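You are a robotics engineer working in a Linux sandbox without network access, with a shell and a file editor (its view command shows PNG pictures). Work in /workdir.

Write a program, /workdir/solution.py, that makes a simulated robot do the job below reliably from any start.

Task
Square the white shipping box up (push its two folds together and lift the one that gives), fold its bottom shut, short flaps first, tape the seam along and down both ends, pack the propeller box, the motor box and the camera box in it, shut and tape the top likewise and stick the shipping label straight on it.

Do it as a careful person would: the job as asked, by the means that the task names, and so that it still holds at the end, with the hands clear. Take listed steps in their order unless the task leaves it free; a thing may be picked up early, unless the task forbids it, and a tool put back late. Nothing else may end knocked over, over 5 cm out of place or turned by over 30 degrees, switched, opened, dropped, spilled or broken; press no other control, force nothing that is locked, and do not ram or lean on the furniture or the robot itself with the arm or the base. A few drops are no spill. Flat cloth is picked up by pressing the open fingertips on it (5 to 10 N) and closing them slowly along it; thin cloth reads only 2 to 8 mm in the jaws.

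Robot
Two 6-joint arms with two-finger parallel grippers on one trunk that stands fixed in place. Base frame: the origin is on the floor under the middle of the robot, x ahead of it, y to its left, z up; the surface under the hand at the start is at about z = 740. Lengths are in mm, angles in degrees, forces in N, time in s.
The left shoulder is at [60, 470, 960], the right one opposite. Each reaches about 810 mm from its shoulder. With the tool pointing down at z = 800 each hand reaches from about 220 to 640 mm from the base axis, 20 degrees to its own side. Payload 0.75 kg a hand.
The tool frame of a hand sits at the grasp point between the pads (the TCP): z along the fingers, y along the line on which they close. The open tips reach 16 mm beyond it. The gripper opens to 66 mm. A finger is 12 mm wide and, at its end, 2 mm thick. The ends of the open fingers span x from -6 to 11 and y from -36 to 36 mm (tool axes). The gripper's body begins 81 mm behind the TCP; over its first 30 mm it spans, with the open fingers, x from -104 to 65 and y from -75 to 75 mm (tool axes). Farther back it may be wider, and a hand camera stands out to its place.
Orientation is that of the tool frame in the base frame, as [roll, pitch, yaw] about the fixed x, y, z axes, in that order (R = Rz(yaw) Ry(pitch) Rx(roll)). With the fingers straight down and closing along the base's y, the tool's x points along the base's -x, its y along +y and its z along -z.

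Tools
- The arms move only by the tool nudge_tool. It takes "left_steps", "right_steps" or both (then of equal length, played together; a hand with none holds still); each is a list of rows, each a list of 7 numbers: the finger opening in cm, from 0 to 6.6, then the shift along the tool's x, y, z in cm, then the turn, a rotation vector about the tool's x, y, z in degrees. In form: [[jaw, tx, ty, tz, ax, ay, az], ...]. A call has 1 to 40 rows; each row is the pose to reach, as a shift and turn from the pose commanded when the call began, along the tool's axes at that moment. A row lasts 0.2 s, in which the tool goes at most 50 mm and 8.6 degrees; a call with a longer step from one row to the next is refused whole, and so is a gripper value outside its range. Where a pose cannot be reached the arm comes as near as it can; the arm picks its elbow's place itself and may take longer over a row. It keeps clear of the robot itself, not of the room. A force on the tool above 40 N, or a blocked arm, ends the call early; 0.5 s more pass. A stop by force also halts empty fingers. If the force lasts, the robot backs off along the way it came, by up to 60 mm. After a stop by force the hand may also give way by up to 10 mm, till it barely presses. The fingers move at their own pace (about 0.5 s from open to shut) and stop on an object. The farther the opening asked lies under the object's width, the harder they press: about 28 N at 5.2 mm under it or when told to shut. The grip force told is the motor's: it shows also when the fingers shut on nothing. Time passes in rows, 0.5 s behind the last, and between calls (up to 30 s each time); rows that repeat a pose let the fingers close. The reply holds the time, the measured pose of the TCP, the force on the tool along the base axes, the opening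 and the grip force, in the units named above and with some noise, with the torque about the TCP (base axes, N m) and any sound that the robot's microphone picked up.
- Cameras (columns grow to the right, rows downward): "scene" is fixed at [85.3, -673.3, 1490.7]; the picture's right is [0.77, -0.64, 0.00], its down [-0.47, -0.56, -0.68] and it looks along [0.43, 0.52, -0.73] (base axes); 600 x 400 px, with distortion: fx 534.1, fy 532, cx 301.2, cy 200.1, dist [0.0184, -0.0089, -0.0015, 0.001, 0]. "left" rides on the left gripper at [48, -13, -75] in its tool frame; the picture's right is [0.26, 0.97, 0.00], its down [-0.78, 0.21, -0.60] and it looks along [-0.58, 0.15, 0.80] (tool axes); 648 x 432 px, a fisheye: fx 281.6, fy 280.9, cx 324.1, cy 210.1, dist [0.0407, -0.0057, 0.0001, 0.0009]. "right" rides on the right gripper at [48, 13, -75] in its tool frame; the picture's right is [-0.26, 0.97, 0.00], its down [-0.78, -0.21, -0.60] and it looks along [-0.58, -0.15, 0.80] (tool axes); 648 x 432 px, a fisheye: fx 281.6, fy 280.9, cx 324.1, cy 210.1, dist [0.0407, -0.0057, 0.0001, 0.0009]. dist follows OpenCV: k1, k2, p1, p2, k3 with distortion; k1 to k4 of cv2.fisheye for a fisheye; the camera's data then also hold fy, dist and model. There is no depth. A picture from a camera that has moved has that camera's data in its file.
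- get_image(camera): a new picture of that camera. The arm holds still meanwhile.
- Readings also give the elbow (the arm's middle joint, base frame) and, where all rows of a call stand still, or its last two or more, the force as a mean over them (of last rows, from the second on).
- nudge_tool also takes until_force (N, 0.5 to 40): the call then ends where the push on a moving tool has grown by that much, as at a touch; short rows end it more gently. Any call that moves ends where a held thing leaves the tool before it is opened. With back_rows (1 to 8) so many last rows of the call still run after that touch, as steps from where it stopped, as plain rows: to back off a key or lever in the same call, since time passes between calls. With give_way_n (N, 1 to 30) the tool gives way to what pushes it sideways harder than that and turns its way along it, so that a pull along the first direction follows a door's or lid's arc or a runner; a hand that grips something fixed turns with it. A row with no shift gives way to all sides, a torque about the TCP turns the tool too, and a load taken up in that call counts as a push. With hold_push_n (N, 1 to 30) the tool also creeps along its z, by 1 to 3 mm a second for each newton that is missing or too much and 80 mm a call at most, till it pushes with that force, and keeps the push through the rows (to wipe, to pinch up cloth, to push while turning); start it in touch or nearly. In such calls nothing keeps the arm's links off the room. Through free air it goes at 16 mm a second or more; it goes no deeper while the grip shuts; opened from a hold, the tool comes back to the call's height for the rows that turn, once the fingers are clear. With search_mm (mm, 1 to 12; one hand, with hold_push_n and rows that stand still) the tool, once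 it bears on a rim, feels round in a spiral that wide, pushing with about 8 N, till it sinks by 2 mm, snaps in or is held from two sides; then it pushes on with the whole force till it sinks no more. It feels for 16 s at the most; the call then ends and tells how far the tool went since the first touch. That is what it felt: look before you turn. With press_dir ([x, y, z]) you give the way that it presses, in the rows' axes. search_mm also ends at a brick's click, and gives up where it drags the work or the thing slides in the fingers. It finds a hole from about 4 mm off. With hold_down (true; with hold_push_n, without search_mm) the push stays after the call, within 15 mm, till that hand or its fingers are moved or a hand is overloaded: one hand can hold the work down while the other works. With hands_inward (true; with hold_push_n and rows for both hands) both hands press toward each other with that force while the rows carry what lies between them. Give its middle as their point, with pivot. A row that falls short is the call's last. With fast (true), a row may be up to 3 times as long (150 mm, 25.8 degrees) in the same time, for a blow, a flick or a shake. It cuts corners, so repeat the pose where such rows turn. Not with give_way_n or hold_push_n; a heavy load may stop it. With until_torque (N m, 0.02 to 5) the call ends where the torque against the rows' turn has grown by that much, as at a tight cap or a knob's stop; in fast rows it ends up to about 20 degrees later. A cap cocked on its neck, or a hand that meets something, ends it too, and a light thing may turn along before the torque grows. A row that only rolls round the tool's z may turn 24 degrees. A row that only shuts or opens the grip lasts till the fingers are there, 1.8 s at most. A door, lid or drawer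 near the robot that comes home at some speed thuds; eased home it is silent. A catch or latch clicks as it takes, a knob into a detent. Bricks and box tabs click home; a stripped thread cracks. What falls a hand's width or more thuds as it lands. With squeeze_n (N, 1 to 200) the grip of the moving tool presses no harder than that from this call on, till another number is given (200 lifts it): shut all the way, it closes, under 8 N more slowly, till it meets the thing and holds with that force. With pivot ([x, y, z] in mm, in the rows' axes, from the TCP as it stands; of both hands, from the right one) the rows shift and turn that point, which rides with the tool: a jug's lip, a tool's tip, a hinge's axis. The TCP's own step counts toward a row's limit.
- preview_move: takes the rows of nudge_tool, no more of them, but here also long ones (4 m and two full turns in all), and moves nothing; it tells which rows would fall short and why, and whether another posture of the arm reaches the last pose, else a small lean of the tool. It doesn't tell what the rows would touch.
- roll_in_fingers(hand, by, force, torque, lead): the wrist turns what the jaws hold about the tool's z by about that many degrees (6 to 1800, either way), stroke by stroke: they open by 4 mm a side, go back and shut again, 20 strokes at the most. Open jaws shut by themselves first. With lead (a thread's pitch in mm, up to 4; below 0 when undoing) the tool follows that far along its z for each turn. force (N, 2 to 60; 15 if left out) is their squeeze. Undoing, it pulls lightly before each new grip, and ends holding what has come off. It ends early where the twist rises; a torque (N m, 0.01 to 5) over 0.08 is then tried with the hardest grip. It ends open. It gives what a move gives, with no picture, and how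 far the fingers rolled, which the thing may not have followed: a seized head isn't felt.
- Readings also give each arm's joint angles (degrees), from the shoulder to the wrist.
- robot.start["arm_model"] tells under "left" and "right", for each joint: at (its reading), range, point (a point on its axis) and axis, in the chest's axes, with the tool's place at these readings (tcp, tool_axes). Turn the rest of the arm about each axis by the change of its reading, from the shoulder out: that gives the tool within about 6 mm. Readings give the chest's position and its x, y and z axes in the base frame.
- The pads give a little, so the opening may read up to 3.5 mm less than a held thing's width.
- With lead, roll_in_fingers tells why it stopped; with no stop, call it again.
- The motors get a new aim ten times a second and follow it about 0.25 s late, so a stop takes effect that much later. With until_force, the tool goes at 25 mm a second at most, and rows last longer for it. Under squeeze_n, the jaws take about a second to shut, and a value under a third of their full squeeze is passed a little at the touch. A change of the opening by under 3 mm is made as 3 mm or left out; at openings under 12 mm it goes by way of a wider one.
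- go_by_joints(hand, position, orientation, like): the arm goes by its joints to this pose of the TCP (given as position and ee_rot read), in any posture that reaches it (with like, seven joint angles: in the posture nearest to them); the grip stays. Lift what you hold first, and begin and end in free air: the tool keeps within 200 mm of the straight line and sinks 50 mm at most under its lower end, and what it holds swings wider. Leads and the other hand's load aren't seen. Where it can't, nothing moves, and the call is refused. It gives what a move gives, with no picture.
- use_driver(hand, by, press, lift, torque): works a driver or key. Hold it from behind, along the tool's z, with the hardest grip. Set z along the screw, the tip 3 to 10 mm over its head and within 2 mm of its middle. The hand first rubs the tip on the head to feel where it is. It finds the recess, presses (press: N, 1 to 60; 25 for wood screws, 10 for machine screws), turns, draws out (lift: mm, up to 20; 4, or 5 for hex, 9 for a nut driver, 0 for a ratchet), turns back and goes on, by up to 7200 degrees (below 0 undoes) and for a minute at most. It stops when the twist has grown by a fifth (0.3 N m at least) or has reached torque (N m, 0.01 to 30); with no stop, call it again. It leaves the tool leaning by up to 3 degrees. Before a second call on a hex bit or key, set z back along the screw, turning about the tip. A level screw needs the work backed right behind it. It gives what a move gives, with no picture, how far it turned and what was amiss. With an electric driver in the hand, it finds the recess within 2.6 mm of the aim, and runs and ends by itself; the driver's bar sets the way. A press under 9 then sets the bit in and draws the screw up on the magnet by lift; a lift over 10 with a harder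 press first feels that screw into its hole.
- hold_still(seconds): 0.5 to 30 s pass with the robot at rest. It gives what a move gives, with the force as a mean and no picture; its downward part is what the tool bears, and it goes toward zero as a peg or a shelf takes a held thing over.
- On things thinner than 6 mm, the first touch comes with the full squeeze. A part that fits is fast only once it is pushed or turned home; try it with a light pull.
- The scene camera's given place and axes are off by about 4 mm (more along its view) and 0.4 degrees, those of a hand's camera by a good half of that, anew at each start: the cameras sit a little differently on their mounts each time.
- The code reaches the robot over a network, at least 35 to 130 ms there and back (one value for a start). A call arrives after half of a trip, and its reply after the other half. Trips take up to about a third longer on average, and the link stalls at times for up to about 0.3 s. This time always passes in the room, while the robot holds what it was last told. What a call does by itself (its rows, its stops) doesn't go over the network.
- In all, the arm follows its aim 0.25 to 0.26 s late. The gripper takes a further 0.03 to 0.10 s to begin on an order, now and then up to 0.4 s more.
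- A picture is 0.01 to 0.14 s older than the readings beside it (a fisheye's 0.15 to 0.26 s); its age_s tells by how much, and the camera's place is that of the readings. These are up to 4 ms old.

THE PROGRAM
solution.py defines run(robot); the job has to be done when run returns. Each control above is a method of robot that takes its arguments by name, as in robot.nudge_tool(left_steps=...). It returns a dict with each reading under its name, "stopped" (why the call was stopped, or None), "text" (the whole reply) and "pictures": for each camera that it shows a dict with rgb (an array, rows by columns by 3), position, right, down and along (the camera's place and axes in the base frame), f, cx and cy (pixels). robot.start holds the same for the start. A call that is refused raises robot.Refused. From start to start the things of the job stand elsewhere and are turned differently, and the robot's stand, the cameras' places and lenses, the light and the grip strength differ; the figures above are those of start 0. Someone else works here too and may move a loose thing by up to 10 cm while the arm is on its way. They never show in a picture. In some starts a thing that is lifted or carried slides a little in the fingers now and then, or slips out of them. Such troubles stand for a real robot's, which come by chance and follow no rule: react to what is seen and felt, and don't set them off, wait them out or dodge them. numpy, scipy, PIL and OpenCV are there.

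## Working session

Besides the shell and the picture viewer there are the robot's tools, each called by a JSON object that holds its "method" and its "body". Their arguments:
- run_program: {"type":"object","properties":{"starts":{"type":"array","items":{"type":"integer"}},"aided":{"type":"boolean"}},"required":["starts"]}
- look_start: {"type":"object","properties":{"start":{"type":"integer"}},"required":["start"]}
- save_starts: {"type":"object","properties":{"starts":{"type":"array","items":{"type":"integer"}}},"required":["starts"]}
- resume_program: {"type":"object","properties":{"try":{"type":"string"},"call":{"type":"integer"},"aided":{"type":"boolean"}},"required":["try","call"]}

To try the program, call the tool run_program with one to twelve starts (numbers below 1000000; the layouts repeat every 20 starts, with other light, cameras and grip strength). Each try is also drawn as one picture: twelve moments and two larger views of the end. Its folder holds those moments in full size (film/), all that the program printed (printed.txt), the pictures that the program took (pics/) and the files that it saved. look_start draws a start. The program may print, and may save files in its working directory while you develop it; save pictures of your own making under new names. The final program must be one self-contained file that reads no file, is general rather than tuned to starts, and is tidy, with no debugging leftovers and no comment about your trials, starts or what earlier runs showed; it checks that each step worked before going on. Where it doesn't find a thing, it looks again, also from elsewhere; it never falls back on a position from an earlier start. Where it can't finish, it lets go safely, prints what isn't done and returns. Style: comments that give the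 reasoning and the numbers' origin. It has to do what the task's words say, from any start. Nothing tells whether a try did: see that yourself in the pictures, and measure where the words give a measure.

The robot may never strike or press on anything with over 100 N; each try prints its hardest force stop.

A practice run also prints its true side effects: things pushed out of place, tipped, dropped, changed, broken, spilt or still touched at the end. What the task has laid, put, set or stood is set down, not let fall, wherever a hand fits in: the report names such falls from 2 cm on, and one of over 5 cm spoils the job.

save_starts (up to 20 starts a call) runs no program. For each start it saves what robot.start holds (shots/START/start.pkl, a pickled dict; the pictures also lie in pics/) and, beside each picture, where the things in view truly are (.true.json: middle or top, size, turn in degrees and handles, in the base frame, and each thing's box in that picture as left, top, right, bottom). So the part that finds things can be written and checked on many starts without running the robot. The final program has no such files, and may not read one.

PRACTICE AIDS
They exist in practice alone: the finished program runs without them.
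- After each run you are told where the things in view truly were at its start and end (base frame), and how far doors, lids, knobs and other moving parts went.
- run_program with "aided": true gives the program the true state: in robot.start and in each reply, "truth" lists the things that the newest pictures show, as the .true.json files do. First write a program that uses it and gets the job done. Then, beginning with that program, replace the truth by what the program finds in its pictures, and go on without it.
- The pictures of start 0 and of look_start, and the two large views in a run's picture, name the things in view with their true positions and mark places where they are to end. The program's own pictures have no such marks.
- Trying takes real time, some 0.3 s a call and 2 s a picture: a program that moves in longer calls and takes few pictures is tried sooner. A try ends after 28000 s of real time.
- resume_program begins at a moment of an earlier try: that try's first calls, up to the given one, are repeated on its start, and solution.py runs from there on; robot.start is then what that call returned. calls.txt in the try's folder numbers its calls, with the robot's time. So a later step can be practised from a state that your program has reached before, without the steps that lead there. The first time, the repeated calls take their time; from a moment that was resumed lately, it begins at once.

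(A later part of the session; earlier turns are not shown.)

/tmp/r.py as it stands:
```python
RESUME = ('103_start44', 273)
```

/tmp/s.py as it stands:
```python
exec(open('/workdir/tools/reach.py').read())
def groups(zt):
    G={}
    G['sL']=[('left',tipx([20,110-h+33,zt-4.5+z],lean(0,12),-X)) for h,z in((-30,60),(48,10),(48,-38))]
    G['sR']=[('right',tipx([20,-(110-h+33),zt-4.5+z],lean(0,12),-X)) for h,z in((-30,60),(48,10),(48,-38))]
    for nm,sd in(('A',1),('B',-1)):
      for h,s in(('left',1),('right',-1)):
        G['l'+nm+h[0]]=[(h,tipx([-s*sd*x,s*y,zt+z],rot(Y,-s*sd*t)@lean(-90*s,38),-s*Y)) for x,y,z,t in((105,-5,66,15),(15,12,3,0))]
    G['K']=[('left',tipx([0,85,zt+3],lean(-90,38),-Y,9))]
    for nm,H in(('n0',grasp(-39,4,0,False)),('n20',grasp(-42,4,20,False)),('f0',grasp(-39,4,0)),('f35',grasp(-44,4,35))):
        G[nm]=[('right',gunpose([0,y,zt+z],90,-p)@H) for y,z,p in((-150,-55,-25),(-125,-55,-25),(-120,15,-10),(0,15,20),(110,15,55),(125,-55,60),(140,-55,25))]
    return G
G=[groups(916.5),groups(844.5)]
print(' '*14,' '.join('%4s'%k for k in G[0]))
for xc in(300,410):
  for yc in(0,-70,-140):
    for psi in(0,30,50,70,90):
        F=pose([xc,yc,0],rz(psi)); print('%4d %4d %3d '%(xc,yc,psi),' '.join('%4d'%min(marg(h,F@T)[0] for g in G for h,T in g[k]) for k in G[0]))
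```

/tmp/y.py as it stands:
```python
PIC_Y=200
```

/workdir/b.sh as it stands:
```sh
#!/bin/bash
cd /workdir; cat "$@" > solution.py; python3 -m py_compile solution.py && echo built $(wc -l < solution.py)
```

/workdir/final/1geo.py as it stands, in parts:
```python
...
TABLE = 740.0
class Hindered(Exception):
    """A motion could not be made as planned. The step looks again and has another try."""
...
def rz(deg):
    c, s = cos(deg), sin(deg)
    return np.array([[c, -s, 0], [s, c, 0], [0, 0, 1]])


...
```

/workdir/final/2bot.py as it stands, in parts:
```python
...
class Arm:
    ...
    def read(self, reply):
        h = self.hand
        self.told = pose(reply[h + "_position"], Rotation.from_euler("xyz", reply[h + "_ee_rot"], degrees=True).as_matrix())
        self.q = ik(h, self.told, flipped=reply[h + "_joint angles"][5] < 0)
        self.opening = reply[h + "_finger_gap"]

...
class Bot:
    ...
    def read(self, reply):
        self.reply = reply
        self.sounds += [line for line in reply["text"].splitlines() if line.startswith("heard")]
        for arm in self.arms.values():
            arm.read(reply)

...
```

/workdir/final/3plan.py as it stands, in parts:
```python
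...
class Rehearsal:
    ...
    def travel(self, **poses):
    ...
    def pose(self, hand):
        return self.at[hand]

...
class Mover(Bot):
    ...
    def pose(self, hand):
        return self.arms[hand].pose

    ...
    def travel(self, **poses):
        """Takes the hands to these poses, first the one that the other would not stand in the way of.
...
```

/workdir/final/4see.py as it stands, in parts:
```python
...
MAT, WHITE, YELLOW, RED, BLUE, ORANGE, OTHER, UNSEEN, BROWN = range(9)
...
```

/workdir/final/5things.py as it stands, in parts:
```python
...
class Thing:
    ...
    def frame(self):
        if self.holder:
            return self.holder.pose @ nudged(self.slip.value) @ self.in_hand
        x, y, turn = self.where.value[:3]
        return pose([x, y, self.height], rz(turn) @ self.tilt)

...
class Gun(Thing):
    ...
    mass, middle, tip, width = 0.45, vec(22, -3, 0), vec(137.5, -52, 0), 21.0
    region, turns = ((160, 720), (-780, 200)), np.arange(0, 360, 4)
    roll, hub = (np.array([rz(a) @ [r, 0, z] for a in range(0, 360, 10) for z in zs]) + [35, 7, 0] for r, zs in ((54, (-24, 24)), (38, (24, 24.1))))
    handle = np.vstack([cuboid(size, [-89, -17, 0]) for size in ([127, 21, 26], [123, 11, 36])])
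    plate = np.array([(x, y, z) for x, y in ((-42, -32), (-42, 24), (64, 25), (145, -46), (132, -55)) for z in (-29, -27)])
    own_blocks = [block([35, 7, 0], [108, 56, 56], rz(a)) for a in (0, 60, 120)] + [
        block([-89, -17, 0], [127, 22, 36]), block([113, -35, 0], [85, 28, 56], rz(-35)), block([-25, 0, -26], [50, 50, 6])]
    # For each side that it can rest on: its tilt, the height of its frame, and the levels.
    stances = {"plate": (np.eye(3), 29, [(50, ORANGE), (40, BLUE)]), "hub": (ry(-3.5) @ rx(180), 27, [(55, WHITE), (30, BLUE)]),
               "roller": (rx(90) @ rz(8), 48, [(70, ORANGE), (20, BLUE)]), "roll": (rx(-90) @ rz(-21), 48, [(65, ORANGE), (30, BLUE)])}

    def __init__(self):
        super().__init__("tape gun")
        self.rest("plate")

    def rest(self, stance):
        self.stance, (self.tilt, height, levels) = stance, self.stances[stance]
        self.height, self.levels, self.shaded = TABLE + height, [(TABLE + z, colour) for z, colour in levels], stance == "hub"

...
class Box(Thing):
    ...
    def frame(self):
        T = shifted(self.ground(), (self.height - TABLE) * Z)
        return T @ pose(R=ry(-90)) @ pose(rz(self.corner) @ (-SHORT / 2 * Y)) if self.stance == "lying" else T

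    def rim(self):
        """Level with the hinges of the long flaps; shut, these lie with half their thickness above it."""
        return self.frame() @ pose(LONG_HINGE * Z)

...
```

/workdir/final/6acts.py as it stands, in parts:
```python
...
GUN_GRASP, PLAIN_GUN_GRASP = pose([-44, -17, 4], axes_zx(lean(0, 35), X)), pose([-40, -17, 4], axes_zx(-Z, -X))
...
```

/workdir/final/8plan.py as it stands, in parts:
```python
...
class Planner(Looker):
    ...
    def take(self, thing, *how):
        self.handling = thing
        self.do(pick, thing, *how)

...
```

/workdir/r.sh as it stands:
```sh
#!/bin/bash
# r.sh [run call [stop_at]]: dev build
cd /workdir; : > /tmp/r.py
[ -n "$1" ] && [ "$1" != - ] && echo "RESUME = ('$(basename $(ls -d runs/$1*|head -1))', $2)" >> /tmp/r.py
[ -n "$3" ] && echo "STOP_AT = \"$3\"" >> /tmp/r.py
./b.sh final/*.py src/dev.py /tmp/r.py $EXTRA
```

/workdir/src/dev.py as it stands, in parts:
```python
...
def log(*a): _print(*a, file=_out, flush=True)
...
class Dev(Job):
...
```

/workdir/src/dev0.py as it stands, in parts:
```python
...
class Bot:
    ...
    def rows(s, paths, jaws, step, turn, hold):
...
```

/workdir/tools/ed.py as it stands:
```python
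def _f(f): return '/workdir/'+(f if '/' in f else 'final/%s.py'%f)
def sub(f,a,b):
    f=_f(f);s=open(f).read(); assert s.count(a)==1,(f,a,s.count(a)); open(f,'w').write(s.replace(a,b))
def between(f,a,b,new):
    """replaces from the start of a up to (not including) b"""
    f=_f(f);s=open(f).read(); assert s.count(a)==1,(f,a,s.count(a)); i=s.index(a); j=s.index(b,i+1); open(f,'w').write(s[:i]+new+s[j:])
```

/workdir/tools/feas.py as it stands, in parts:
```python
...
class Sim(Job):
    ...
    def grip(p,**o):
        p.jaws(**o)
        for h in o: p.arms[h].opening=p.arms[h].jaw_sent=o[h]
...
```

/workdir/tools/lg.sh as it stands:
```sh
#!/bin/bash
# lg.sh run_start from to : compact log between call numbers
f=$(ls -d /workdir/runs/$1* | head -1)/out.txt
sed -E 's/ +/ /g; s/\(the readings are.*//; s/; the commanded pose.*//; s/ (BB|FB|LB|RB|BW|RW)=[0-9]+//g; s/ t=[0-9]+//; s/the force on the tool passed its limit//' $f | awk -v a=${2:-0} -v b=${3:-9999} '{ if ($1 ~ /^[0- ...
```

```bash
cd /workdir && cat > /tmp/e.py <<'EOF'
exec(open('/workdir/tools/ed.py').read())
sub('5things','27, [(55, WHITE), (30, BLUE)])','27, [(25, ORANGE), (30, BLUE)])')
sub('5things','''        self.height, self.levels, self.shaded = TABLE + height, [(TABLE + z, colour) for z, colour in levels], stance == "hub"''','''        self.height, self.levels = TABLE + height, [(TABLE + z, colour) for z, colour in levels]''')
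EOF
python3 /tmp/e.py; cat final/2bot.py | sed -n 60,190p; cut -c1-100 /tmp/sv7.txt; tools/lg.sh 103_start44 270 520 | head -70
```

```text
        torque -= joint_torques(points, axes, tip, push)
        friction = FRICTION + FRICTION_PER_NM * np.abs(torque)
        return fk(self.hand, q + self.way * friction - YIELD_PER_NM * torque + self.trim)


def subdivide(starts, paths, step, turn):
    """Cuts the hands' paths alike into pieces of at most `step` mm and `turn` degrees."""
    before, rows = dict(starts), {h: [] for h in paths}
    for k in range(len(next(iter(paths.values())))):
        n = max(int(np.ceil(max(np.array(gap(before[h], paths[h][k])) / [step, turn]) - 1e-3)) for h in paths) or 1
        for h in paths:
            rows[h] += [blend(before[h], paths[h][k], (i + 1) / n) for i in range(n)]
            before[h] = paths[h][k]
    return rows


def as_lists(poses):
    return {h: p if isinstance(p, list) else [p] for h, p in poses.items()}


class Bot:
    """Moves the soft arms to true poses, and presses with them by commanding what the wanted force will bend them."""

    def __init__(self, robot):
        self.robot, self.sounds = robot, []
        self.arms = {h: Arm(h) for h in HANDS}
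        self.read(robot.start)

    def read(self, reply):
        self.reply = reply
        self.sounds += [line for line in reply["text"].splitlines() if line.startswith("heard")]
        for arm in self.arms.values():
            arm.read(reply)

    def listen(self):
        self.sounds = []

    def heard(self, sound):
        return any(sound in line for line in self.sounds)

    def take_over(self, *hands):
        """Rows count from the commanded pose, which no reading tells: command one that holds the arm where it is."""
        for h in hands:
            arm = self.arms[h]
            arm.way, arm.trim = np.zeros(6), np.zeros(6)
            arm.cmd = arm.command(arm.q, arm.q, arm.push)
            try:
                self.read(self.robot.go_by_joints(
                    hand=h, position=arm.cmd[:3, 3].tolist(), like=np.insert(arm.q * MIRROR[h], 2, 0).tolist(),
                    orientation=Rotation.from_matrix(arm.cmd[:3, :3]).as_euler("xyz", degrees=True).tolist()))
            except self.robot.Refused:
                arm.cmd = arm.told
            arm.goal = arm.pose

    def send(self, commands, wait):
        """Plays commanded poses and then `wait` rows at rest. Gives the reason if the robot stopped on the way."""
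        rows = subdivide({h: self.arms[h].cmd for h in commands}, commands, 49, 8.5)
        rows = {h: r + r[-1:] * wait for h, r in rows.items()}
        for first in range(0, len(next(iter(rows.values()))), 40):
            steps = {}
            for h in rows:
                arm, part = self.arms[h], rows[h][first:first + 40]
                shifts = [inv(arm.cmd) @ T for T in part]
                steps[h + "_steps"] = [[arm.jaw / 10, *(D[:3, 3] / 10).tolist(), *logr(D[:3, :3]).tolist()] for D in shifts]
                arm.cmd, arm.jaw_sent = part[-1], arm.jaw
            self.read(self.robot.nudge_tool(**steps))
            stopped = self.reply["stopped"]
            if stopped:
                self.take_over(*rows)
                return stopped
        return None

    def follow(self, joint_rows, push=None, wait=1):
        """Takes the arms through rows of joint angles; `push` is reached within the first three rows.

        The force is reckoned from the motors, and friction alone can trip its stop: then the rest goes at half speed.
        """
        for _ in range(3):
            commands = {}
            for h, rows in joint_rows.items():
                arm, wanted = self.arms[h], np.asarray((push or {}).get(h, np.zeros(3)), float)
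                before, commands[h] = arm.q, []
                for k, q in enumerate(rows):
                    share = min(1.0, (k + 1) / min(3, len(rows)))
                    commands[h].append(arm.command(q, before, arm.push + share * (wanted - arm.push)))
                    before = np.where(np.abs(q - before) > 0.03, q, before)
                arm.goal, arm.push = arm.pose_at(rows[-1]), wanted
            stopped = self.send(commands, wait)
            for arm in self.arms.values():
                if arm.held and arm.opening < arm.held.width - 8:
                    raise Hindered(f"the {arm.held.name} has left the fingers")
            if not stopped:
                return
            k = np.argmin(sum(np.abs(np.array(rows) - self.arms[h].q).sum(axis=1) for h, rows in joint_rows.items()))
            rest = {h: [self.arms[h].q] + rows[k:] for h, rows in joint_rows.items()}
            joint_rows = {h: [q for a, b in zip(rows, rows[1:]) for q in ((a + b) / 2, b)] for h, rows in rest.items()}
        raise Hindered(stopped)

    def move(self, step=25, turn=6, push=None, wait=1, **poses):
        """Moves the hands on straight lines through one pose each, or through lists of as many poses."""
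        rows = subdivide({h: self.arms[h].goal for h in poses}, as_lists(poses), step, turn)
        self.follow({h: [self.arms[h].joints_at(T) for T in rows[h]] for h in rows}, push, wait)

    def settle(self, *hands, tolerance=1.0):
        """In free air: trims the commands until the hands are where they were sent. Straight moves keep the trim."""
        for _ in range(5):
            commands = {}
            for h in hands:
                arm = self.arms[h]
                far, turned = gap(arm.pose, arm.goal)
                if far > tolerance or turned > 0.7 * tolerance:
                    q = arm.joints_at(arm.goal)
                    short = q - arm.q
                    arm.trim = np.clip(arm.trim + np.where(short * arm.way > 0, 0.9, 0.4) * short * (np.abs(short) > 0.03), -2, 2)
                    commands[h] = [arm.command(q, arm.q, arm.push)]
            if not commands:
                return
            if self.send(commands, wait=0):
                raise Hindered("a hand met something")

    def jaws(self, **openings):
        """Sets the openings that the jaws take with the next move."""
        for h, opening in openings.items():
            self.arms[h].jaw = opening

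    def grip(self, **openings):
        """Opens or shuts the jaws with the hands still. Card that gives way can stop the call; then it is repeated."""
        self.jaws(**openings)
        still = {h: [self.arms[h].cmd] for h in openings if openings[h] != self.arms[h].jaw_sent}
        if still and self.send(still, wait=2):
            self.send({h: [self.arms[h].cmd] for h in still}, wait=2)
 273 look on flaps [374.7 -60.3 54.7 87.4] fl [86. 86. 47. 45.] met 0.72 | off [-0.4 3.1 -0.5] yaw -36.0 tilt 90 LW=87
STEP 273 tape the bottom cpu=37
 273 pick tape g room 39 ()
 286 hold tape gun [ 437.6 -699.9 770.2] 11.2 met 0.82 | off [-3.4 2.1 1.2] yaw 10.0 tilt 0 moved [ 5.2 -0.3 4.4] [ 0.2 0.5 -0.1]
 288 hold tape gun [ 467.8 -691.4 919.6] 12.5 met 0.82 | off [0.8 2.6 3.6] yaw 11.0 tilt 52 moved [ 5.4 -0.1 5.1] [0.6 0.9 0.6]
 288 tape shippi room 29 (55, 0)
 289 hold tape gun [ 467.9 -691.4 919.8] 12.3 met 0.84 | off [0.9 2.6 3.8] yaw 11.0 tilt 52 moved [ 5.4 -0. 5.2] [0.7 0.8 0.6]
 301 hold tape gun [ 558.5 -190.4 997.9] 144.0 met 0.82 | off [-1.5 -1.4 1.9] yaw 144.0 tilt 90 moved [ 5.3 -0. 5.2] [0.4 1.3 0.7]
 heard 313:rip 316:rip 317:rip, rip 321:snap
 339 put tape g room 49 ()
 340 hold tape gun [ 252.1 10.3 1166. ] -65.3 met 0.79 | off [-1.9 -0.7 5. ] yaw -67.0 tilt 78 moved [-10.1 0. -4.4] [ -0. -13.3 -0.3]
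 355 look on flaps [370.8 -59.7 54.3 87.4] fl [90. 90. 90. 90.] met 0.82 | off [-0.7 3. -0.5] yaw -36.0 tilt 90 LW=87
 tape ########....... ............... ##+.................................. facing 0.67 -0.47
 share (5, 2, 8) 54 0.06
 share (5, 2, 8) 14 0.00
 share (5, 2, 8) 14 0.86
STEP 365 tape the bottom cpu=40
 365 pick tape g room 39 ()
 380 hold tape gun [ 445.5 -695.1 769.8] 11.2 met 0.76 | off [-3.5 1.9 0.8] yaw 10.0 tilt 0 moved [ 3.9 -0.3 3.9] [ 0.4 0.4 -0.3]
 382 hold tape gun [ 476.2 -686.3 919.5] 13.6 met 0.82 | off [1.2 2.7 3.5] yaw 12.0 tilt 53 moved [ 3.9 -0.2 4.9] [0.3 1.9 0.7]
 382 tape shippi room 29 (55, 0)
 383 hold tape gun [ 476.3 -686.4 919.9] 13.7 met 0.84 | off [1.3 2.6 3.9] yaw 12.0 tilt 53 moved [ 3.9 -0.3 5. ] [0.4 1.9 0.8]
 394 hold tape gun [ 552.9 -188.9 998.2] 141.9 met 0.82 | off [-1.1 -0.9 2.2] yaw 142.0 tilt 90 moved [ 3.7 -0.2 4.9] [0.1 2.4 0.9]
 heard 402:rip 405:rip 410:snap
 428 put tape g room 48 ()
 429 hold tape gun [ 247.9 11.6 1165.6] -64.1 met 0.74 | off [-2.1 -0.4 4.6] yaw -66.0 tilt 79 moved [-9.3 0. -2.9] [ 0. -12.2 -0.5]
 444 look on flaps [366.3 -58.3 54. 87.4] fl [90. 90. 90. 90.] met 0.79 | off [-1.5 2.6 -0.5] yaw -36.0 tilt 90 LW=87
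 tape ########....... ............... ##+.................................. facing 0.68 -0.47
 share (5, 2, 8) 54 0.06
 share (5, 2, 8) 14 0.00
 share (5, 2, 8) 14 0.86
STEP 454 tape the bottom cpu=42
 454 pick tape g room 40 ()
 466 hold tape gun [ 449.5 -691.6 770.1] 11.9 met 0.79 | off [-3.5 1.4 1.1] yaw 10.0 tilt 0 moved [ 3.8 -0.4 4.5] [ 0.5 0.5 -0.2]
 468 hold tape gun [ 479.7 -686.4 921.6] 12.9 met 0.84 | off [1.7 2.6 3.6] yaw 12.0 tilt 53 moved [ 4. -0. 5.7] [0.7 1.7 0.6]
 468 tape shippi room 28 (55, 0)
 469 hold tape gun [ 479.7 -686.3 921.8] 12.7 met 0.85 | off [1.7 2.7 3.8] yaw 12.0 tilt 53 moved [4. 0.1 5.8] [0.9 1.7 0.5]
 479 hold tape gun [ 547.6 -188.6 998.4] 143.7 met 0.85 | off [-1.4 -0.6 2.4] yaw 144.0 tilt 90 moved [3.9 0.2 5.6] [0.6 2.2 0.5]
 heard 490:rip 493:rip 494:rip 498:snap 509:rip 510:rip 511:rip 515:snap
 516 put tape g room 49 ()
 517 hold tape gun [ 245.4 14.9 1163.2] -57.6 met 0.75 | off [-2.6 -0.1 5.2] yaw -58.0 tilt 82 moved [-11.2 -0.1 -3.2] [ 0.3 -8.9 -0.6]
 520 hold tape gun [ 470.7 -690.1 909.9] 12.2 met 0.79 | off [1.7 1.9 5.9] yaw 13.0 tilt 63 moved [-1. 0.1 0.2] [ 0.1 11.1 0. ]
```

```bash
cd /workdir && cat /tmp/sv7.txt | cut -c1-100; ps aux | grep sv7 | head -3; grep -n "PRINT\|STEP" runs/103_start44/out.txt | sed -n 6,40p | cut -c1-110; grep -n "PRINT" runs/103_start46/out.txt runs/103_start42/out.txt| cut -c1-130
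```

```text
agent    16322  0.0  0.0   4320  2692 ?        S    00:59   0:00 grep sv7
32:STEP 254 fold the bottom's long flaps t=456 cpu=35
35:STEP 273 tape the bottom t=484 cpu=37
50:STEP 365 tape the bottom t=658 cpu=40
65:STEP 454 tape the bottom t=820 cpu=42
80:STEP 546 tape the bottom t=989 cpu=45
95:STEP 632 tape the bottom t=1148 cpu=47
99:PRINT While trying to tape the bottom: the tape gun has left the fingers.
105:PRINT Giving up: could not tape the bottom. Not done: tape the bottom; turn the box over; bend the long to
runs/103_start46/out.txt:37:PRINT While trying to tape the bottom: the tape gun has left the fingers.
runs/103_start46/out.txt:48:PRINT While trying to tape the bottom: the tape gun has left the fingers.
runs/103_start46/out.txt:77:PRINT While trying to pack the camera box: the camera box has been moved.
runs/103_start42/out.txt:112:PRINT The box is packed, taped and labelled.
```

```bash
cd /workdir && cat > src/scan_drop.py <<'EOF'


# dev: lets the gun fall at chosen points of its routes, to practise the recovery
MAX_H = 99
_follow = Dev.follow
def follow_(s, rows, push=None, wait=1):
    if s.__dict__.get('drop_at') is None or len(rows.get('right', [])) < 12 or not s.arms['right'].held: return _follow(s, rows, push, wait)
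    k, s.drop_at = max(1, int(s.drop_at * len(rows['right']))), None
    _follow(s, {'right': rows['right'][:k]}, push, wait)
    log('  DROP from', s.gun.frame()[:3, 3], 'x', s.gun.frame()[:3, 0] * 100, 'z', s.gun.frame()[:3, 2] * 100)
    s.grip(right=30); s.robot.hold_still(seconds=1.5)
    raise Hindered('the tape gun has left the fingers')
Dev.follow = follow_
def tape_seam_(s):
    if not DROPS: raise SystemExit
    s.take(s.gun, 'right', GUN_GRASP); s.drop_at = DROPS.pop(0)
    s.travel(right=s.box.rim() @ pose([0, -150, -42], np.column_stack([-Z, -Y, -X]) @ rz(-10)) @ pose(-s.gun.tip) @ GUN_GRASP)
Dev.tape_seam = tape_seam_
Dev.note_if_taped = lambda s: None
EOF
echo "DROPS=[0.3,0.6,0.1,0.8,0.45]; TRIES=30" > /tmp/y.py; EXTRA="src/scan_drop.py /tmp/y.py" ./r.sh 103_start44 273; sleep 60; cut -c1-100 /tmp/sv7.txt
```

```text
built 2540
```

{"method": "resume_program", "body": {"try": "103_start44", "call": 273, "aided": true}}

```text
start 44: the program ran to its end; ended at 2048 s after 686 calls; force stops 3, the hardest at 40 N; side effects: parcel gun on the floor; picture: runs/108_start44/film.png
truly, at the start (base frame, mm): white shipping box middle [436.0, -221.0, 742.0], turned -79.0 degrees; propeller box middle [444.0, -9.0, 755.0], turned -91.0 degrees; white shipping box inside top [392.0, -229.0, 818.0], turned -79.0 degrees; motor box middle [323.0, -36.0, 760.0], turned -28.0 degrees; camera box middle [382.0, 144.0, 757.0], turned -2.0 degrees; shipping label middle [527.0, 34.0, 815.0], turned -80.0 degrees; white shipping box back bottom flap middle [376.0, -384.0, 751.0], turned to 0.0 degrees (shut 90.0, open 0.0); white shipping box back wall middle [464.0, -368.0, 751.0], turned to 178.0 degrees (shut 90.0, open 0.0); white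 shipping box right bottom flap middle [387.0, -418.0, 744.0], turned to -0.0 degrees (shut 90.0, open 0.0); label feeder middle [553.0, 38.0, 777.0], turned -80.0 degrees; white shipping box front bottom flap middle [349.0, -237.0, 742.0], turned to 0.0 degrees (shut 90.0, open 0.0); white shipping box right wall middle [470.0, -403.0, 744.0], turned to 2.0 degrees (shut 90.0, open 0.0); white shipping box left bottom flap middle [346.0, -202.0, 748.0], turned to 0.0 degrees (shut 90.0, open 0.0); white shipping box left wall middle [430.0, -186.0, 748.0], turned to 2.0 degrees (shut 90.0, open 0.0); white shipping box back top flap middle [551.0, -352.0, 751.0], turned to 0.0 degrees (shut 90.0, open 0.0); white shipping box right top flap middle [554.0, -387.0, 744.0], turned to -0.0 degrees (shut 90.0, open 0.0)
truly, at the end (base frame, mm): white shipping box middle [328.0, -124.0, 866.0], turned -36.0 degrees; camera box middle [382.0, 144.0, 757.0], turned -2.0 degrees; shipping label middle [527.0, 34.0, 815.0], turned -80.0 degrees; white shipping box front bottom flap middle [344.0, -102.0, 944.0], turned to 46.3 degrees (shut 90.0, open 0.0); white shipping box right bottom flap middle [436.0, -105.0, 913.0], turned to 91.0 degrees (shut 90.0, open 0.0)
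truly, parts that move: white shipping box back bottom flap turns from 90 (shut) to 0 (open) degrees: 0 at the start, 0 to 46.4 on the way, 46.4 at the end; white shipping box back wall turns from 90 (shut) to 0 (open) degrees: 178 at the start, 92.6 to 178 on the way, 92.6 at the end; white shipping box right bottom flap turns from 90 (shut) to 0 (open) degrees: -0 at the start, -0 to 91 on the way, 91 at the end; white shipping box front bottom flap turns from 90 (shut) to 0 (open) degrees: 0 at the start, 0 to 46.3 on the way, 46.3 at the end; white shipping box right wall turns from 90 (shut) to 0 (open) degrees: 2 at the start, 2 to 87.4 on the way, 87.4 at the end; white shipping box left bottom flap turns from 90 (shut) to 0 (open) degrees: 0 at the start, 0 to 90.7 on the way, 90.7 at the end; white shipping box left wall turns from 90 (shut) to 0 (open) degrees: 2 at the start, 2 to 87.4 on the way, 87.4 at the end; white shipping box back top flap turns from 90 (shut) to 0 (open) degrees: 0 at the start, -0.8 to 0 on the way, -0.8 at the end
While trying to tape the bottom: the tape gun has left the fingers.
While trying to tape the bottom: stopped in row 9 (right hand): the force on the tool passed its limit at 40 N
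While trying to lay the tape gun ready: no room to heave the tape gun.
While trying to lay the tape gun ready: no room to heave the tape gun.
While trying to lay the tape gun ready: no room to heave the tape gun.
While trying to lay the tape gun ready: no room to heave the tape gun.
While trying to lay the tape gun ready: no room to heave the tape gun.
While trying to lay the tape gun ready: no room to heave the tape gun.
While trying to lay the tape gun ready: no room to heave the tape gun.
While trying to lay the tape gun ready: no room to heave the tape gun.
While trying to lay the tape gun ready: no room to heave the tape gun.
While trying to lay the tape gun ready: no room to heave the tape gun.
While trying to lay the tape gun ready: no room to heave the tape gun.
While trying to lay the tape gun ready: the tape gun has been moved.
Giving up: cannot find the tape gun. Not done: tape the bottom; turn the box over; bend the long top flaps out
```

```bash
cd /workdir && W=190 tools/lg.sh 108_start44 | grep -v "look on flaps" | head -60; cut -c1-100 /tmp/sv7.txt
```

```text
STEP 273 tape the bottom cpu=0
 273 pick tape g room 39 ()
 DROP from [ 477.3 -678.5 1109.5] x [ 24.5 54.6 -80.1] z [ 0.2 82.6 56.4]
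PRINT While trying to tape the bottom: the tape gun has left the fingers.
 291 put tape g room 48 ()
 292 hold tape gun [ 478.3 -677.8 1120.1] 63.8 met 0.05 | off [ 53.3 97.2 353.1] yaw 70.0 tilt 176 moved [0. 0. 0.] [0. 0. 0.]
 294 hold tape gun [ 442.1 -696.6 928.1] 11.5 met 0.00 | off [ 17.1 78.4 161.1] yaw 70.0 tilt 176 moved [0. 0. 0.] [0. 0. 0.]
 call 298 STOP stopped in row 5 (right hand):  at 40 N 
 call 300 STOP stopped in row 4 (right hand):  at 40 N 
 call 302 STOP stopped in row 9 (right hand):  at 40 N 
 heard 290:thud
PRINT While trying to tape the bottom: stopped in row 9 (right hand):  at 40 N 
 352 look tape gun hub [ 431.3 -781.2 767. ] 66.4 met 0.46 | 
STEP 352 lay the tape gun ready cpu=17
 352 heave tape g room -45 (-80, 1, 0)
 heave room -45
 -45 right stretch [ 614. -687. 1018.]
 -17 right things [ 385. -844. 770.] 28 [ 406. -857. 759.]
PRINT While trying to lay the tape gun ready: no room to heave the tape gun.
 397 look tape gun hub [ 433.1 -781. 767. ] 67.6 met 0.44 | 
STEP 397 lay the tape gun ready cpu=33
 397 heave tape g room -45 (-80, 1, 0)
 heave room -45
 -45 right stretch [ 614. -687. 1018.]
 -17 right things [ 388. -845. 770.] 28 [ 409. -857. 759.]
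PRINT While trying to lay the tape gun ready: no room to heave the tape gun.
 442 look tape gun hub [ 433.3 -781.2 767. ] 67.6 met 0.44 | 
STEP 442 lay the tape gun ready cpu=49
 442 heave tape g room -45 (-80, 1, 0)
 heave room -45
 -45 right stretch [ 614. -687. 1018.]
 -17 right things [ 388. -845. 770.] 28 [ 410. -857. 759.]
PRINT While trying to lay the tape gun ready: no room to heave the tape gun.
 487 look tape gun hub [ 433.2 -781.2 767. ] 67.6 met 0.44 | 
STEP 487 lay the tape gun ready cpu=65
 487 heave tape g room -45 (-80, 1, 0)
 heave room -45
 -45 right stretch [ 614. -687. 1018.]
 -17 right things [ 388. -845. 770.] 28 [ 409. -857. 759.]
PRINT While trying to lay the tape gun ready: no room to heave the tape gun.
 532 look tape gun hub [ 431.4 -780.6 767. ] 66.6 met 0.53 | 
STEP 532 lay the tape gun ready cpu=80
 532 heave tape g room -45 (-80, 1, 0)
 heave room -45
 -45 right stretch [ 614. -687. 1018.]
 -16 right things [ 385. -844. 770.] 28 [ 406. -856. 759.]
PRINT While trying to lay the tape gun ready: no room to heave the tape gun.
 577 look tape gun hub [ 432.9 -781.8 767. ] 67.6 met 0.46 | 
STEP 577 lay the tape gun ready cpu=95
 577 heave tape g room -45 (-80, 1, 0)
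 heave room -45
 -45 right stretch [ 614. -687. 1018.]
 -18 right things [ 388. -846. 770.] 28 [ 409. -858. 759.]
PRINT While trying to lay the tape gun ready: no room to heave the tape gun.
 622 look tape gun hub [ 432.7 -781.8 767. ] 67.6 met 0.46 | 
STEP 622 lay the tape gun ready cpu=110
 622 heave tape g room -45 (-80, 1, 0)
 heave room -45
 -45 right stretch [ 614. -687. 1018.]
 -18 right things [ 388. -846. 770.] 28 [ 409. -858. 759.]
20 12s [0.2 0.2 0.2 0.3 0.3 0.2 0.2 0.4] [89.2 85.5 74.1 81.3 74.  50.6  0.  36.7] [ 180. -780.] [88
21 9s [0.2 0.2 0.1 0.3 0.3 0.2 0.2 0.4] [90.8 83.4 85.2 80.7 68.9 76.6  0.  49.7] [ 180. -780.] [870
22 13s [0.1 0.1 0.1 0.1 0.1 0.1 0.1 0.1] [85.6 89.  76.7 81.4 60.3 78.1  0.  54.5] [ 180. -720.] [87
23 11s [0.1 0.1 0.1 0.  0.2 0.1 0.1 0.3] [84.2 80.8 76.5 81.6 69.1 79.2  0.  54.1] [ 180. -730.] [88
24 8s [0.  0.  0.1 0.1 0.  0.1 0.1 0.1] [82.7 82.3 63.7 79.6 62.7 78.4  0.  45.6] [ 280. -760.] [890
25 8s [0.2 0.1 0.1 0.2 0.3 0.1 0.1 0.2] [77.8 76.3 73.  82.4 68.1 78.4  0.  53.2] [ 180. -630.] [870
26 9s [0.3 0.4 0.3 0.4 0.6 0.3 0.3 0.7] [91.2 78.5 72.2 78.5 58.1 77.   0.  50.3] [ 180. -780.] [880
27 9s [0.  0.  0.  0.  0.1 0.  0.  0.5] [89.6 89.5 83.1 81.9 73.9 80.3  0.  42.4] [ 280. -770.] [890
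28 9s [0.2 0.2 0.1 0.2 0.5 0.1 0.1 0.5] [86.9 87.5 82.7 86.4 72.2 77.2  0.  48.1] [ 230. -680.] [890
29 8s [0.1 0.1 0.1 0.  0.1 0.1 0.1 0.3] [87.7 83.2 76.6 80.2 65.8 82.1  0.  44.2] [ 230. -730.] [890
30 9s [0.3 0.3 0.2 0.4 0.6 0.3 0.3 0.3] [86.  78.  71.  81.6 72.6 76.3  0.  41.4] [ 230. -780.] [890
31 9s [0.2 0.2 0.1 0.2 0.2 0.2 0.2 0. ] [89.8 83.3 76.8 83.3 71.8 81.3  0.  48.1] [ 280. -690.] [890
32 9s [0.2 0.2 0.2 0.3 0.6 0.2 0.2 0.4] [90.5 81.2 86.6 85.  74.3 78.8  0.  48. ] [ 180. -780.] [880
33 9s [0.1 0.1 0.1 0.2 0.2 0.1 0.1 0.1] [90.1 84.  82.3 81.6 69.4 80.5  0.  44.1] [ 280. -780.] [890
34 9s [0.1 0.  0.1 0.2 0.2 0.1 0.1 0.3] [89.7 89.6 67.2 84.8 74.6 79.7  0.  45.3] [ 280. -680.] [890
35 9s [0.1 0.1 0.1 0.  0.2 0.1 0.1 0.3] [87.2 81.9 73.8 80.3 57.2 81.2  0.  51.4] [ 220. -730.] [890
36 9s [0.2 0.2 0.2 0.1 0.4 0.3 0.3 0.3] [82.2 91.  82.9 66.8 63.6 63.9  0.  49.2] [ 180. -750.] [870
37 12s [0.1 0.1 0.2 0.2 0.3 0.1 0.1 0.3] [87.5 91.6 77.8 83.  69.5 78.7  0.  40.6] [ 280. -730.] [89
38 9s [0.2 0.2 0.2 0.2 0.2 0.1 0.1 0.2] [90.7 83.5 81.9 71.9 68.6 74.6  0.  51.7] [ 180. -770.] [870
39 9s [  0.2   0.2 180.    0.3   0.3   0.2   0.2   0.3] [87.  85.7 80.  80.6 69.2 72.3  0.  43.8] [ 
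```

View /workdir/runs/108_start44/film.png

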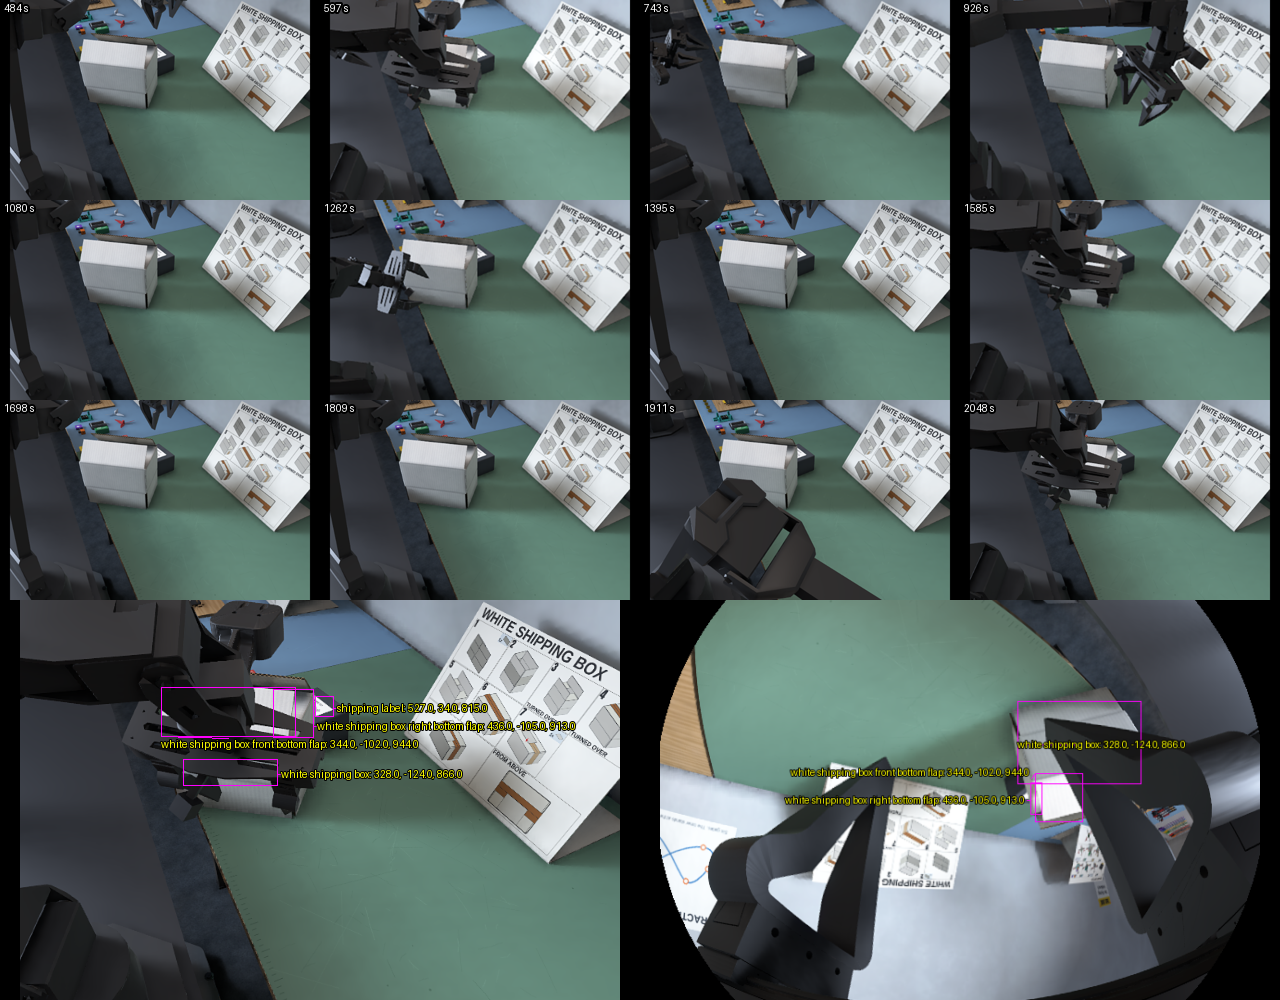

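```bash
cd /workdir && W=150 tools/lg.sh 107_start44 | head -50; W=170 tools/lg.sh 103_start46 250 700 | grep -v "look on flaps" | head -60
```

```text
STEP 273 tape the bottom cpu=0
 273 pick tape g room 39 ()
lifted [-1.5 -0.9 1.6 1.7]
 to start
 row 36 of 52 [-0.8 -1. 2.9 2.8] up in gun [-89. -24. 40.] gap 21.8 [-2. 17. 66. 12. 69. 3.]
 row 42 of 52 [-0.2 -1.8 3.2 3.5] up in gun [-96. -16. 22.] gap 21.8 [ 5. 16. 72. 23. 60. -22.]
 row 48 of 52 [-0.9 -1.3 1.8 2.6] up in gun [-100. 2. 6.] gap 21.8 [ 14. 15. 79. 35. 48. -51.]
 row 54 of 52 [ 3.4 -0.8 1.5 2. ] up in gun [-99. -14. -2.] gap 21.8 [ 19. 17. 87. 52. 44. -62.]
 to end
 row 30 of 28 [ 4.2 -1.6 1.4 2.3] up in gun [-89. 45. -2.] gap 21.8 [ 86. 11. 66. -47. 64. 23.]
 to high
 row 6 of 53 [ 5. -2. 3. 3.2] up in gun [-96. 25. -8.] gap 21.8 [ 71. 9. 63. -42. 66. 31.]
 row 12 of 53 [ 3.8 -0.5 2.4 2. ] up in gun [-100. 3. -2.] gap 21.8 [ 56. 9. 60. -37. 69. 40.]
 row 18 of 53 [ 5.2 -2.2 3.3 3.5] up in gun [-99. -7. 12.] gap 21.8 [ 44. 13. 61. -34. 73. 54.]
 row 24 of 53 [ 4.4 -1.6 1.5 2.6] up in gun [-94. -16. 29.] gap 21.8 [ 32. 16. 61. -31. 79. 69.]
 row 54 of 53 [ 4.1 -1.2 1.5 2.4] up in gun [-89. 4. 45.] gap 21.8 [-26. 33. 63. -18. 105. 139.]
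 to start
 row 36 of 55 [ 5.3 -2.2 2.8 3.8] up in gun [-91. 5. 42.] gap 21.8 [-13. 17. 69. 4. 67. -13.]
 row 48 of 55 [ 5.1 -2.3 1.7 3.2] up in gun [-99. 2. 12.] gap 21.8 [ 5. 17. 84. 37. 48. -58.]
 row 60 of 55 [ 4.6 -1.6 1.5 2.9] up in gun [-99. -13. -2.] gap 21.8 [ 19. 16. 87. 52. 45. -62.]
 to end
 row 6 of 29 [ 5.6 -2.6 3.3 4. ] up in gun [-90. -39. -20.] gap 21.8 [ 18. 12. 78. 56. 43. -38.]
 row 12 of 29 [ 4.9 -2.1 1.7 3. ] up in gun [-95. -29. -6.] gap 21.8 [ 35. 10. 75. 35. 47. -22.]
 row 30 of 29 [ 4.6 -1.5 1.4 2.8] up in gun [-89. 46. -2.] gap 21.8 [ 86. 11. 67. -47. 64. 23.]
 to high
 row 12 of 56 [ 3.8 -0.1 1.5 1.8] up in gun [-98. -6. -17.] gap 21.8 [ 82. 5. 59. -49. 71. 52.]
 row 24 of 56 [ 4.2 -0.9 1.5 2.7] up in gun [-96. -22. 16.] gap 21.8 [ 52. 13. 61. -40. 81. 75.]
 row 30 of 56 [ 4.7 -1.6 1.4 2.7] up in gun [-92. -23. 30.] gap 21.8 [ 37. 17. 61. -36. 85. 87.]
 row 60 of 56 [ 4.6 -1.3 1.6 2.9] up in gun [-89. 4. 45.] gap 21.8 [-26. 33. 63. -18. 105. 139.]
 to start
 row 24 of 50 [ 5.5 -1.1 7.3 2.5] up in gun [-80. -37. 48.] gap 21.8 [-12. 13. 64. -1. 76. 54.]
 row 36 of 50 [ 6.5 -1.9 8.8 3.4] up in gun [-89. -34. 29.] gap 21.8 [-0. 14. 72. 18. 65. 5.]
 row 48 of 50 [ 6.1 -1.7 7.6 3. ] up in gun [-98. -16. -9.] gap 21.8 [ 17. 16. 85. 47. 47. -55.]
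 row 54 of 50 [ 5.9 -1.5 7.3 2.9] up in gun [-98. -13. -12.] gap 21.8 [ 19. 16. 87. 52. 44. -62.]
 to end
 row 24 of 23 [ 5.7 -1. 7.4 2.6] up in gun [-88. 46. -11.] gap 21.8 [ 86. 11. 67. -47. 64. 23.]
 to high
 row 6 of 51 [ 6.6 -1.7 8.5 3.2] up in gun [-97. 24. -7.] gap 21.8 [ 74. 8. 66. -40. 72. 34.]
 row 12 of 51 [ 5.7 -0.9 7.2 2. ] up in gun [-100. 2. 6.] gap 21.8 [ 62. 5. 65. -34. 79. 44.]
 row 18 of 51 [ 7. -2.2 8.6 3.7] up in gun [-98. -7. 18.] gap 21.8 [ 49. 6. 64. -29. 85. 57.]
 row 24 of 51 [ 6.4 -1.8 7.4 3. ] up in gun [-94. -11. 32.] gap 21.8 [ 36. 11. 64. -27. 89. 72.]
 row 30 of 51 [ 8.9 -2. 11.6 2.4] up in gun [-93. -11. 34.] gap 21.8 [ 22. 16. 64. -25. 92. 87.]
 row 54 of 51 [ 9. -2.1 11.6 2.6] up in gun [-96. 4. 28.] gap 21.8 [-26. 33. 63. -18. 106. 139.]
END 427 cpu=6
 call 256 STOP stopped in row 3 (left hand): the held thing left the tool
STEP 267 fold the bottom's long flaps cpu=25
 267 fold shippi room 39 ((35, 35),)
STEP 285 tape the bottom cpu=27
 285 pick tape g room 21 ()
 297 hold tape gun [ 453.8 -683.2 770. ] 1.0 met 0.86 | off [-7.2 -1.2 1. ] yaw 0.0 tilt 0 moved [ 3. -0.3 4. ] [0.2 0.3 0.2]
 call 298 STOP stopped in row 5 (right hand): the held thing left the tool
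PRINT While trying to tape the bottom: the tape gun has left the fingers.
 312 look tape gun [ 458.7 -682.9 769. ] 1.5 met -1.00 | off [-2.3 0.1 0. ] yaw 0.0 tilt 0
STEP 312 tape the bottom cpu=28
 312 pick tape g room 23 ()
 324 hold tape gun [ 486.5 -680.9 922.7] 1.1 met 0.81 | off [-2.5 -0.9 2.7] yaw 0.0 tilt 52 moved [ 3.5 -0.2 4.3] [0.5 0.1 0.5]
 324 tape shippi room 26 (55, 0)
 325 hold tape gun [ 486.6 -681. 923.1] 1.0 met 0.79 | off [-2.4 -1. 3.1] yaw 0.0 tilt 52 moved [ 3.5 -0.2 4.7] [0.6 0.3 0.5]
 heard 344:rip 346:rip 349:rip 350:rip 354:rip, rip, rip, rip 355:rip 358:rip 364:rip 365:rip 369:snap
 370 put tape g room 31 ()
 call 373 STOP stopped in row 17 (right hand): the held thing left the tool
PRINT While trying to tape the bottom: the tape gun has left the fingers.
 386 look tape gun [ 451.3 -671.2 769. ] 50.8 met -1.00 | off [-3.7 1.8 0. ] yaw 50.0 tilt 0
 tape +###########... ###########.... ##################################### facing 0.66 -0.47
STEP 396 turn the box over cpu=31
 396 flip shippi room 12 (50, -30) [333.7 -44.1 73.8 87.2]
 share (5, 2, 8) 54 0.00
 share (5, 2, 8) 54 0.00
 419 look on bottom [340.5 -44.9 73.7 92.8] fl [1. 2. 2. 4.] met 0.78 | off [-0.6 0.5 0.2] yaw 164.0 tilt 90 LW=87
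STEP 419 bend the long top flaps out cpu=66
 419 carry shippi room 17 ((0, 0),) [333. -18. 48. 92.8]
 440 look on bottom [333.6 -18.7 48.4 92.6] fl [1. 2. 2. 1.] met 0.75 | off [-0.7 0.7 0.2] yaw 139.0 tilt 90 LW=87
 440 flare shippi room 17 ((12, 12),)
 459 look on bottom [333.8 -19.2 48.4 92.4] fl [ 1. 1. -31. -31.] met 0.77 | off [-1.7 0.3 0.2] yaw 139.0 tilt 90 BT=-32 FT=-32 LW=87
STEP 459 pack the propeller box cpu=68
 459 pick motor room 21 ()
 473 put motor room 22 ()
 483 pick propel room 17 ()
 499 stow shippi room 31 ()
 504 hold propeller box [317.8 -2.7 925.9] -133.7 met 0.79 | off [-1.2 -2.7 -1.1] yaw -133.0 tilt 11 moved [-1.5 -0. -0.4] [ 0.5 6.7 -0.9]
 share 2 651 0.24
 519 look on bottom [333.6 -19.6 48.5 92.5] fl [ 2. 1. -31. -31.] met -1.00 | off [-1.7 -0.2 0.2] yaw 139.0 tilt 90 BT=-32 FT=-32 LW=87
STEP 519 pack the motor box cpu=70
 519 pick motor room 22 ()
 535 stow shippi room 29 ()
 share 3 651 0.27
 553 look on bottom [333.9 -19.5 48.5 92.4] fl [ 2. 1. -31. -31.] met -1.00 | off [-1.5 -0.1 0.2] yaw 139.0 tilt 90 BT=-32 FT=-32 LW=87
STEP 553 pack the camera box cpu=71
 553 pick camera room 30 ()
PRINT While trying to pack the camera box: the camera box has been moved.
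END 557 cpu=71
```

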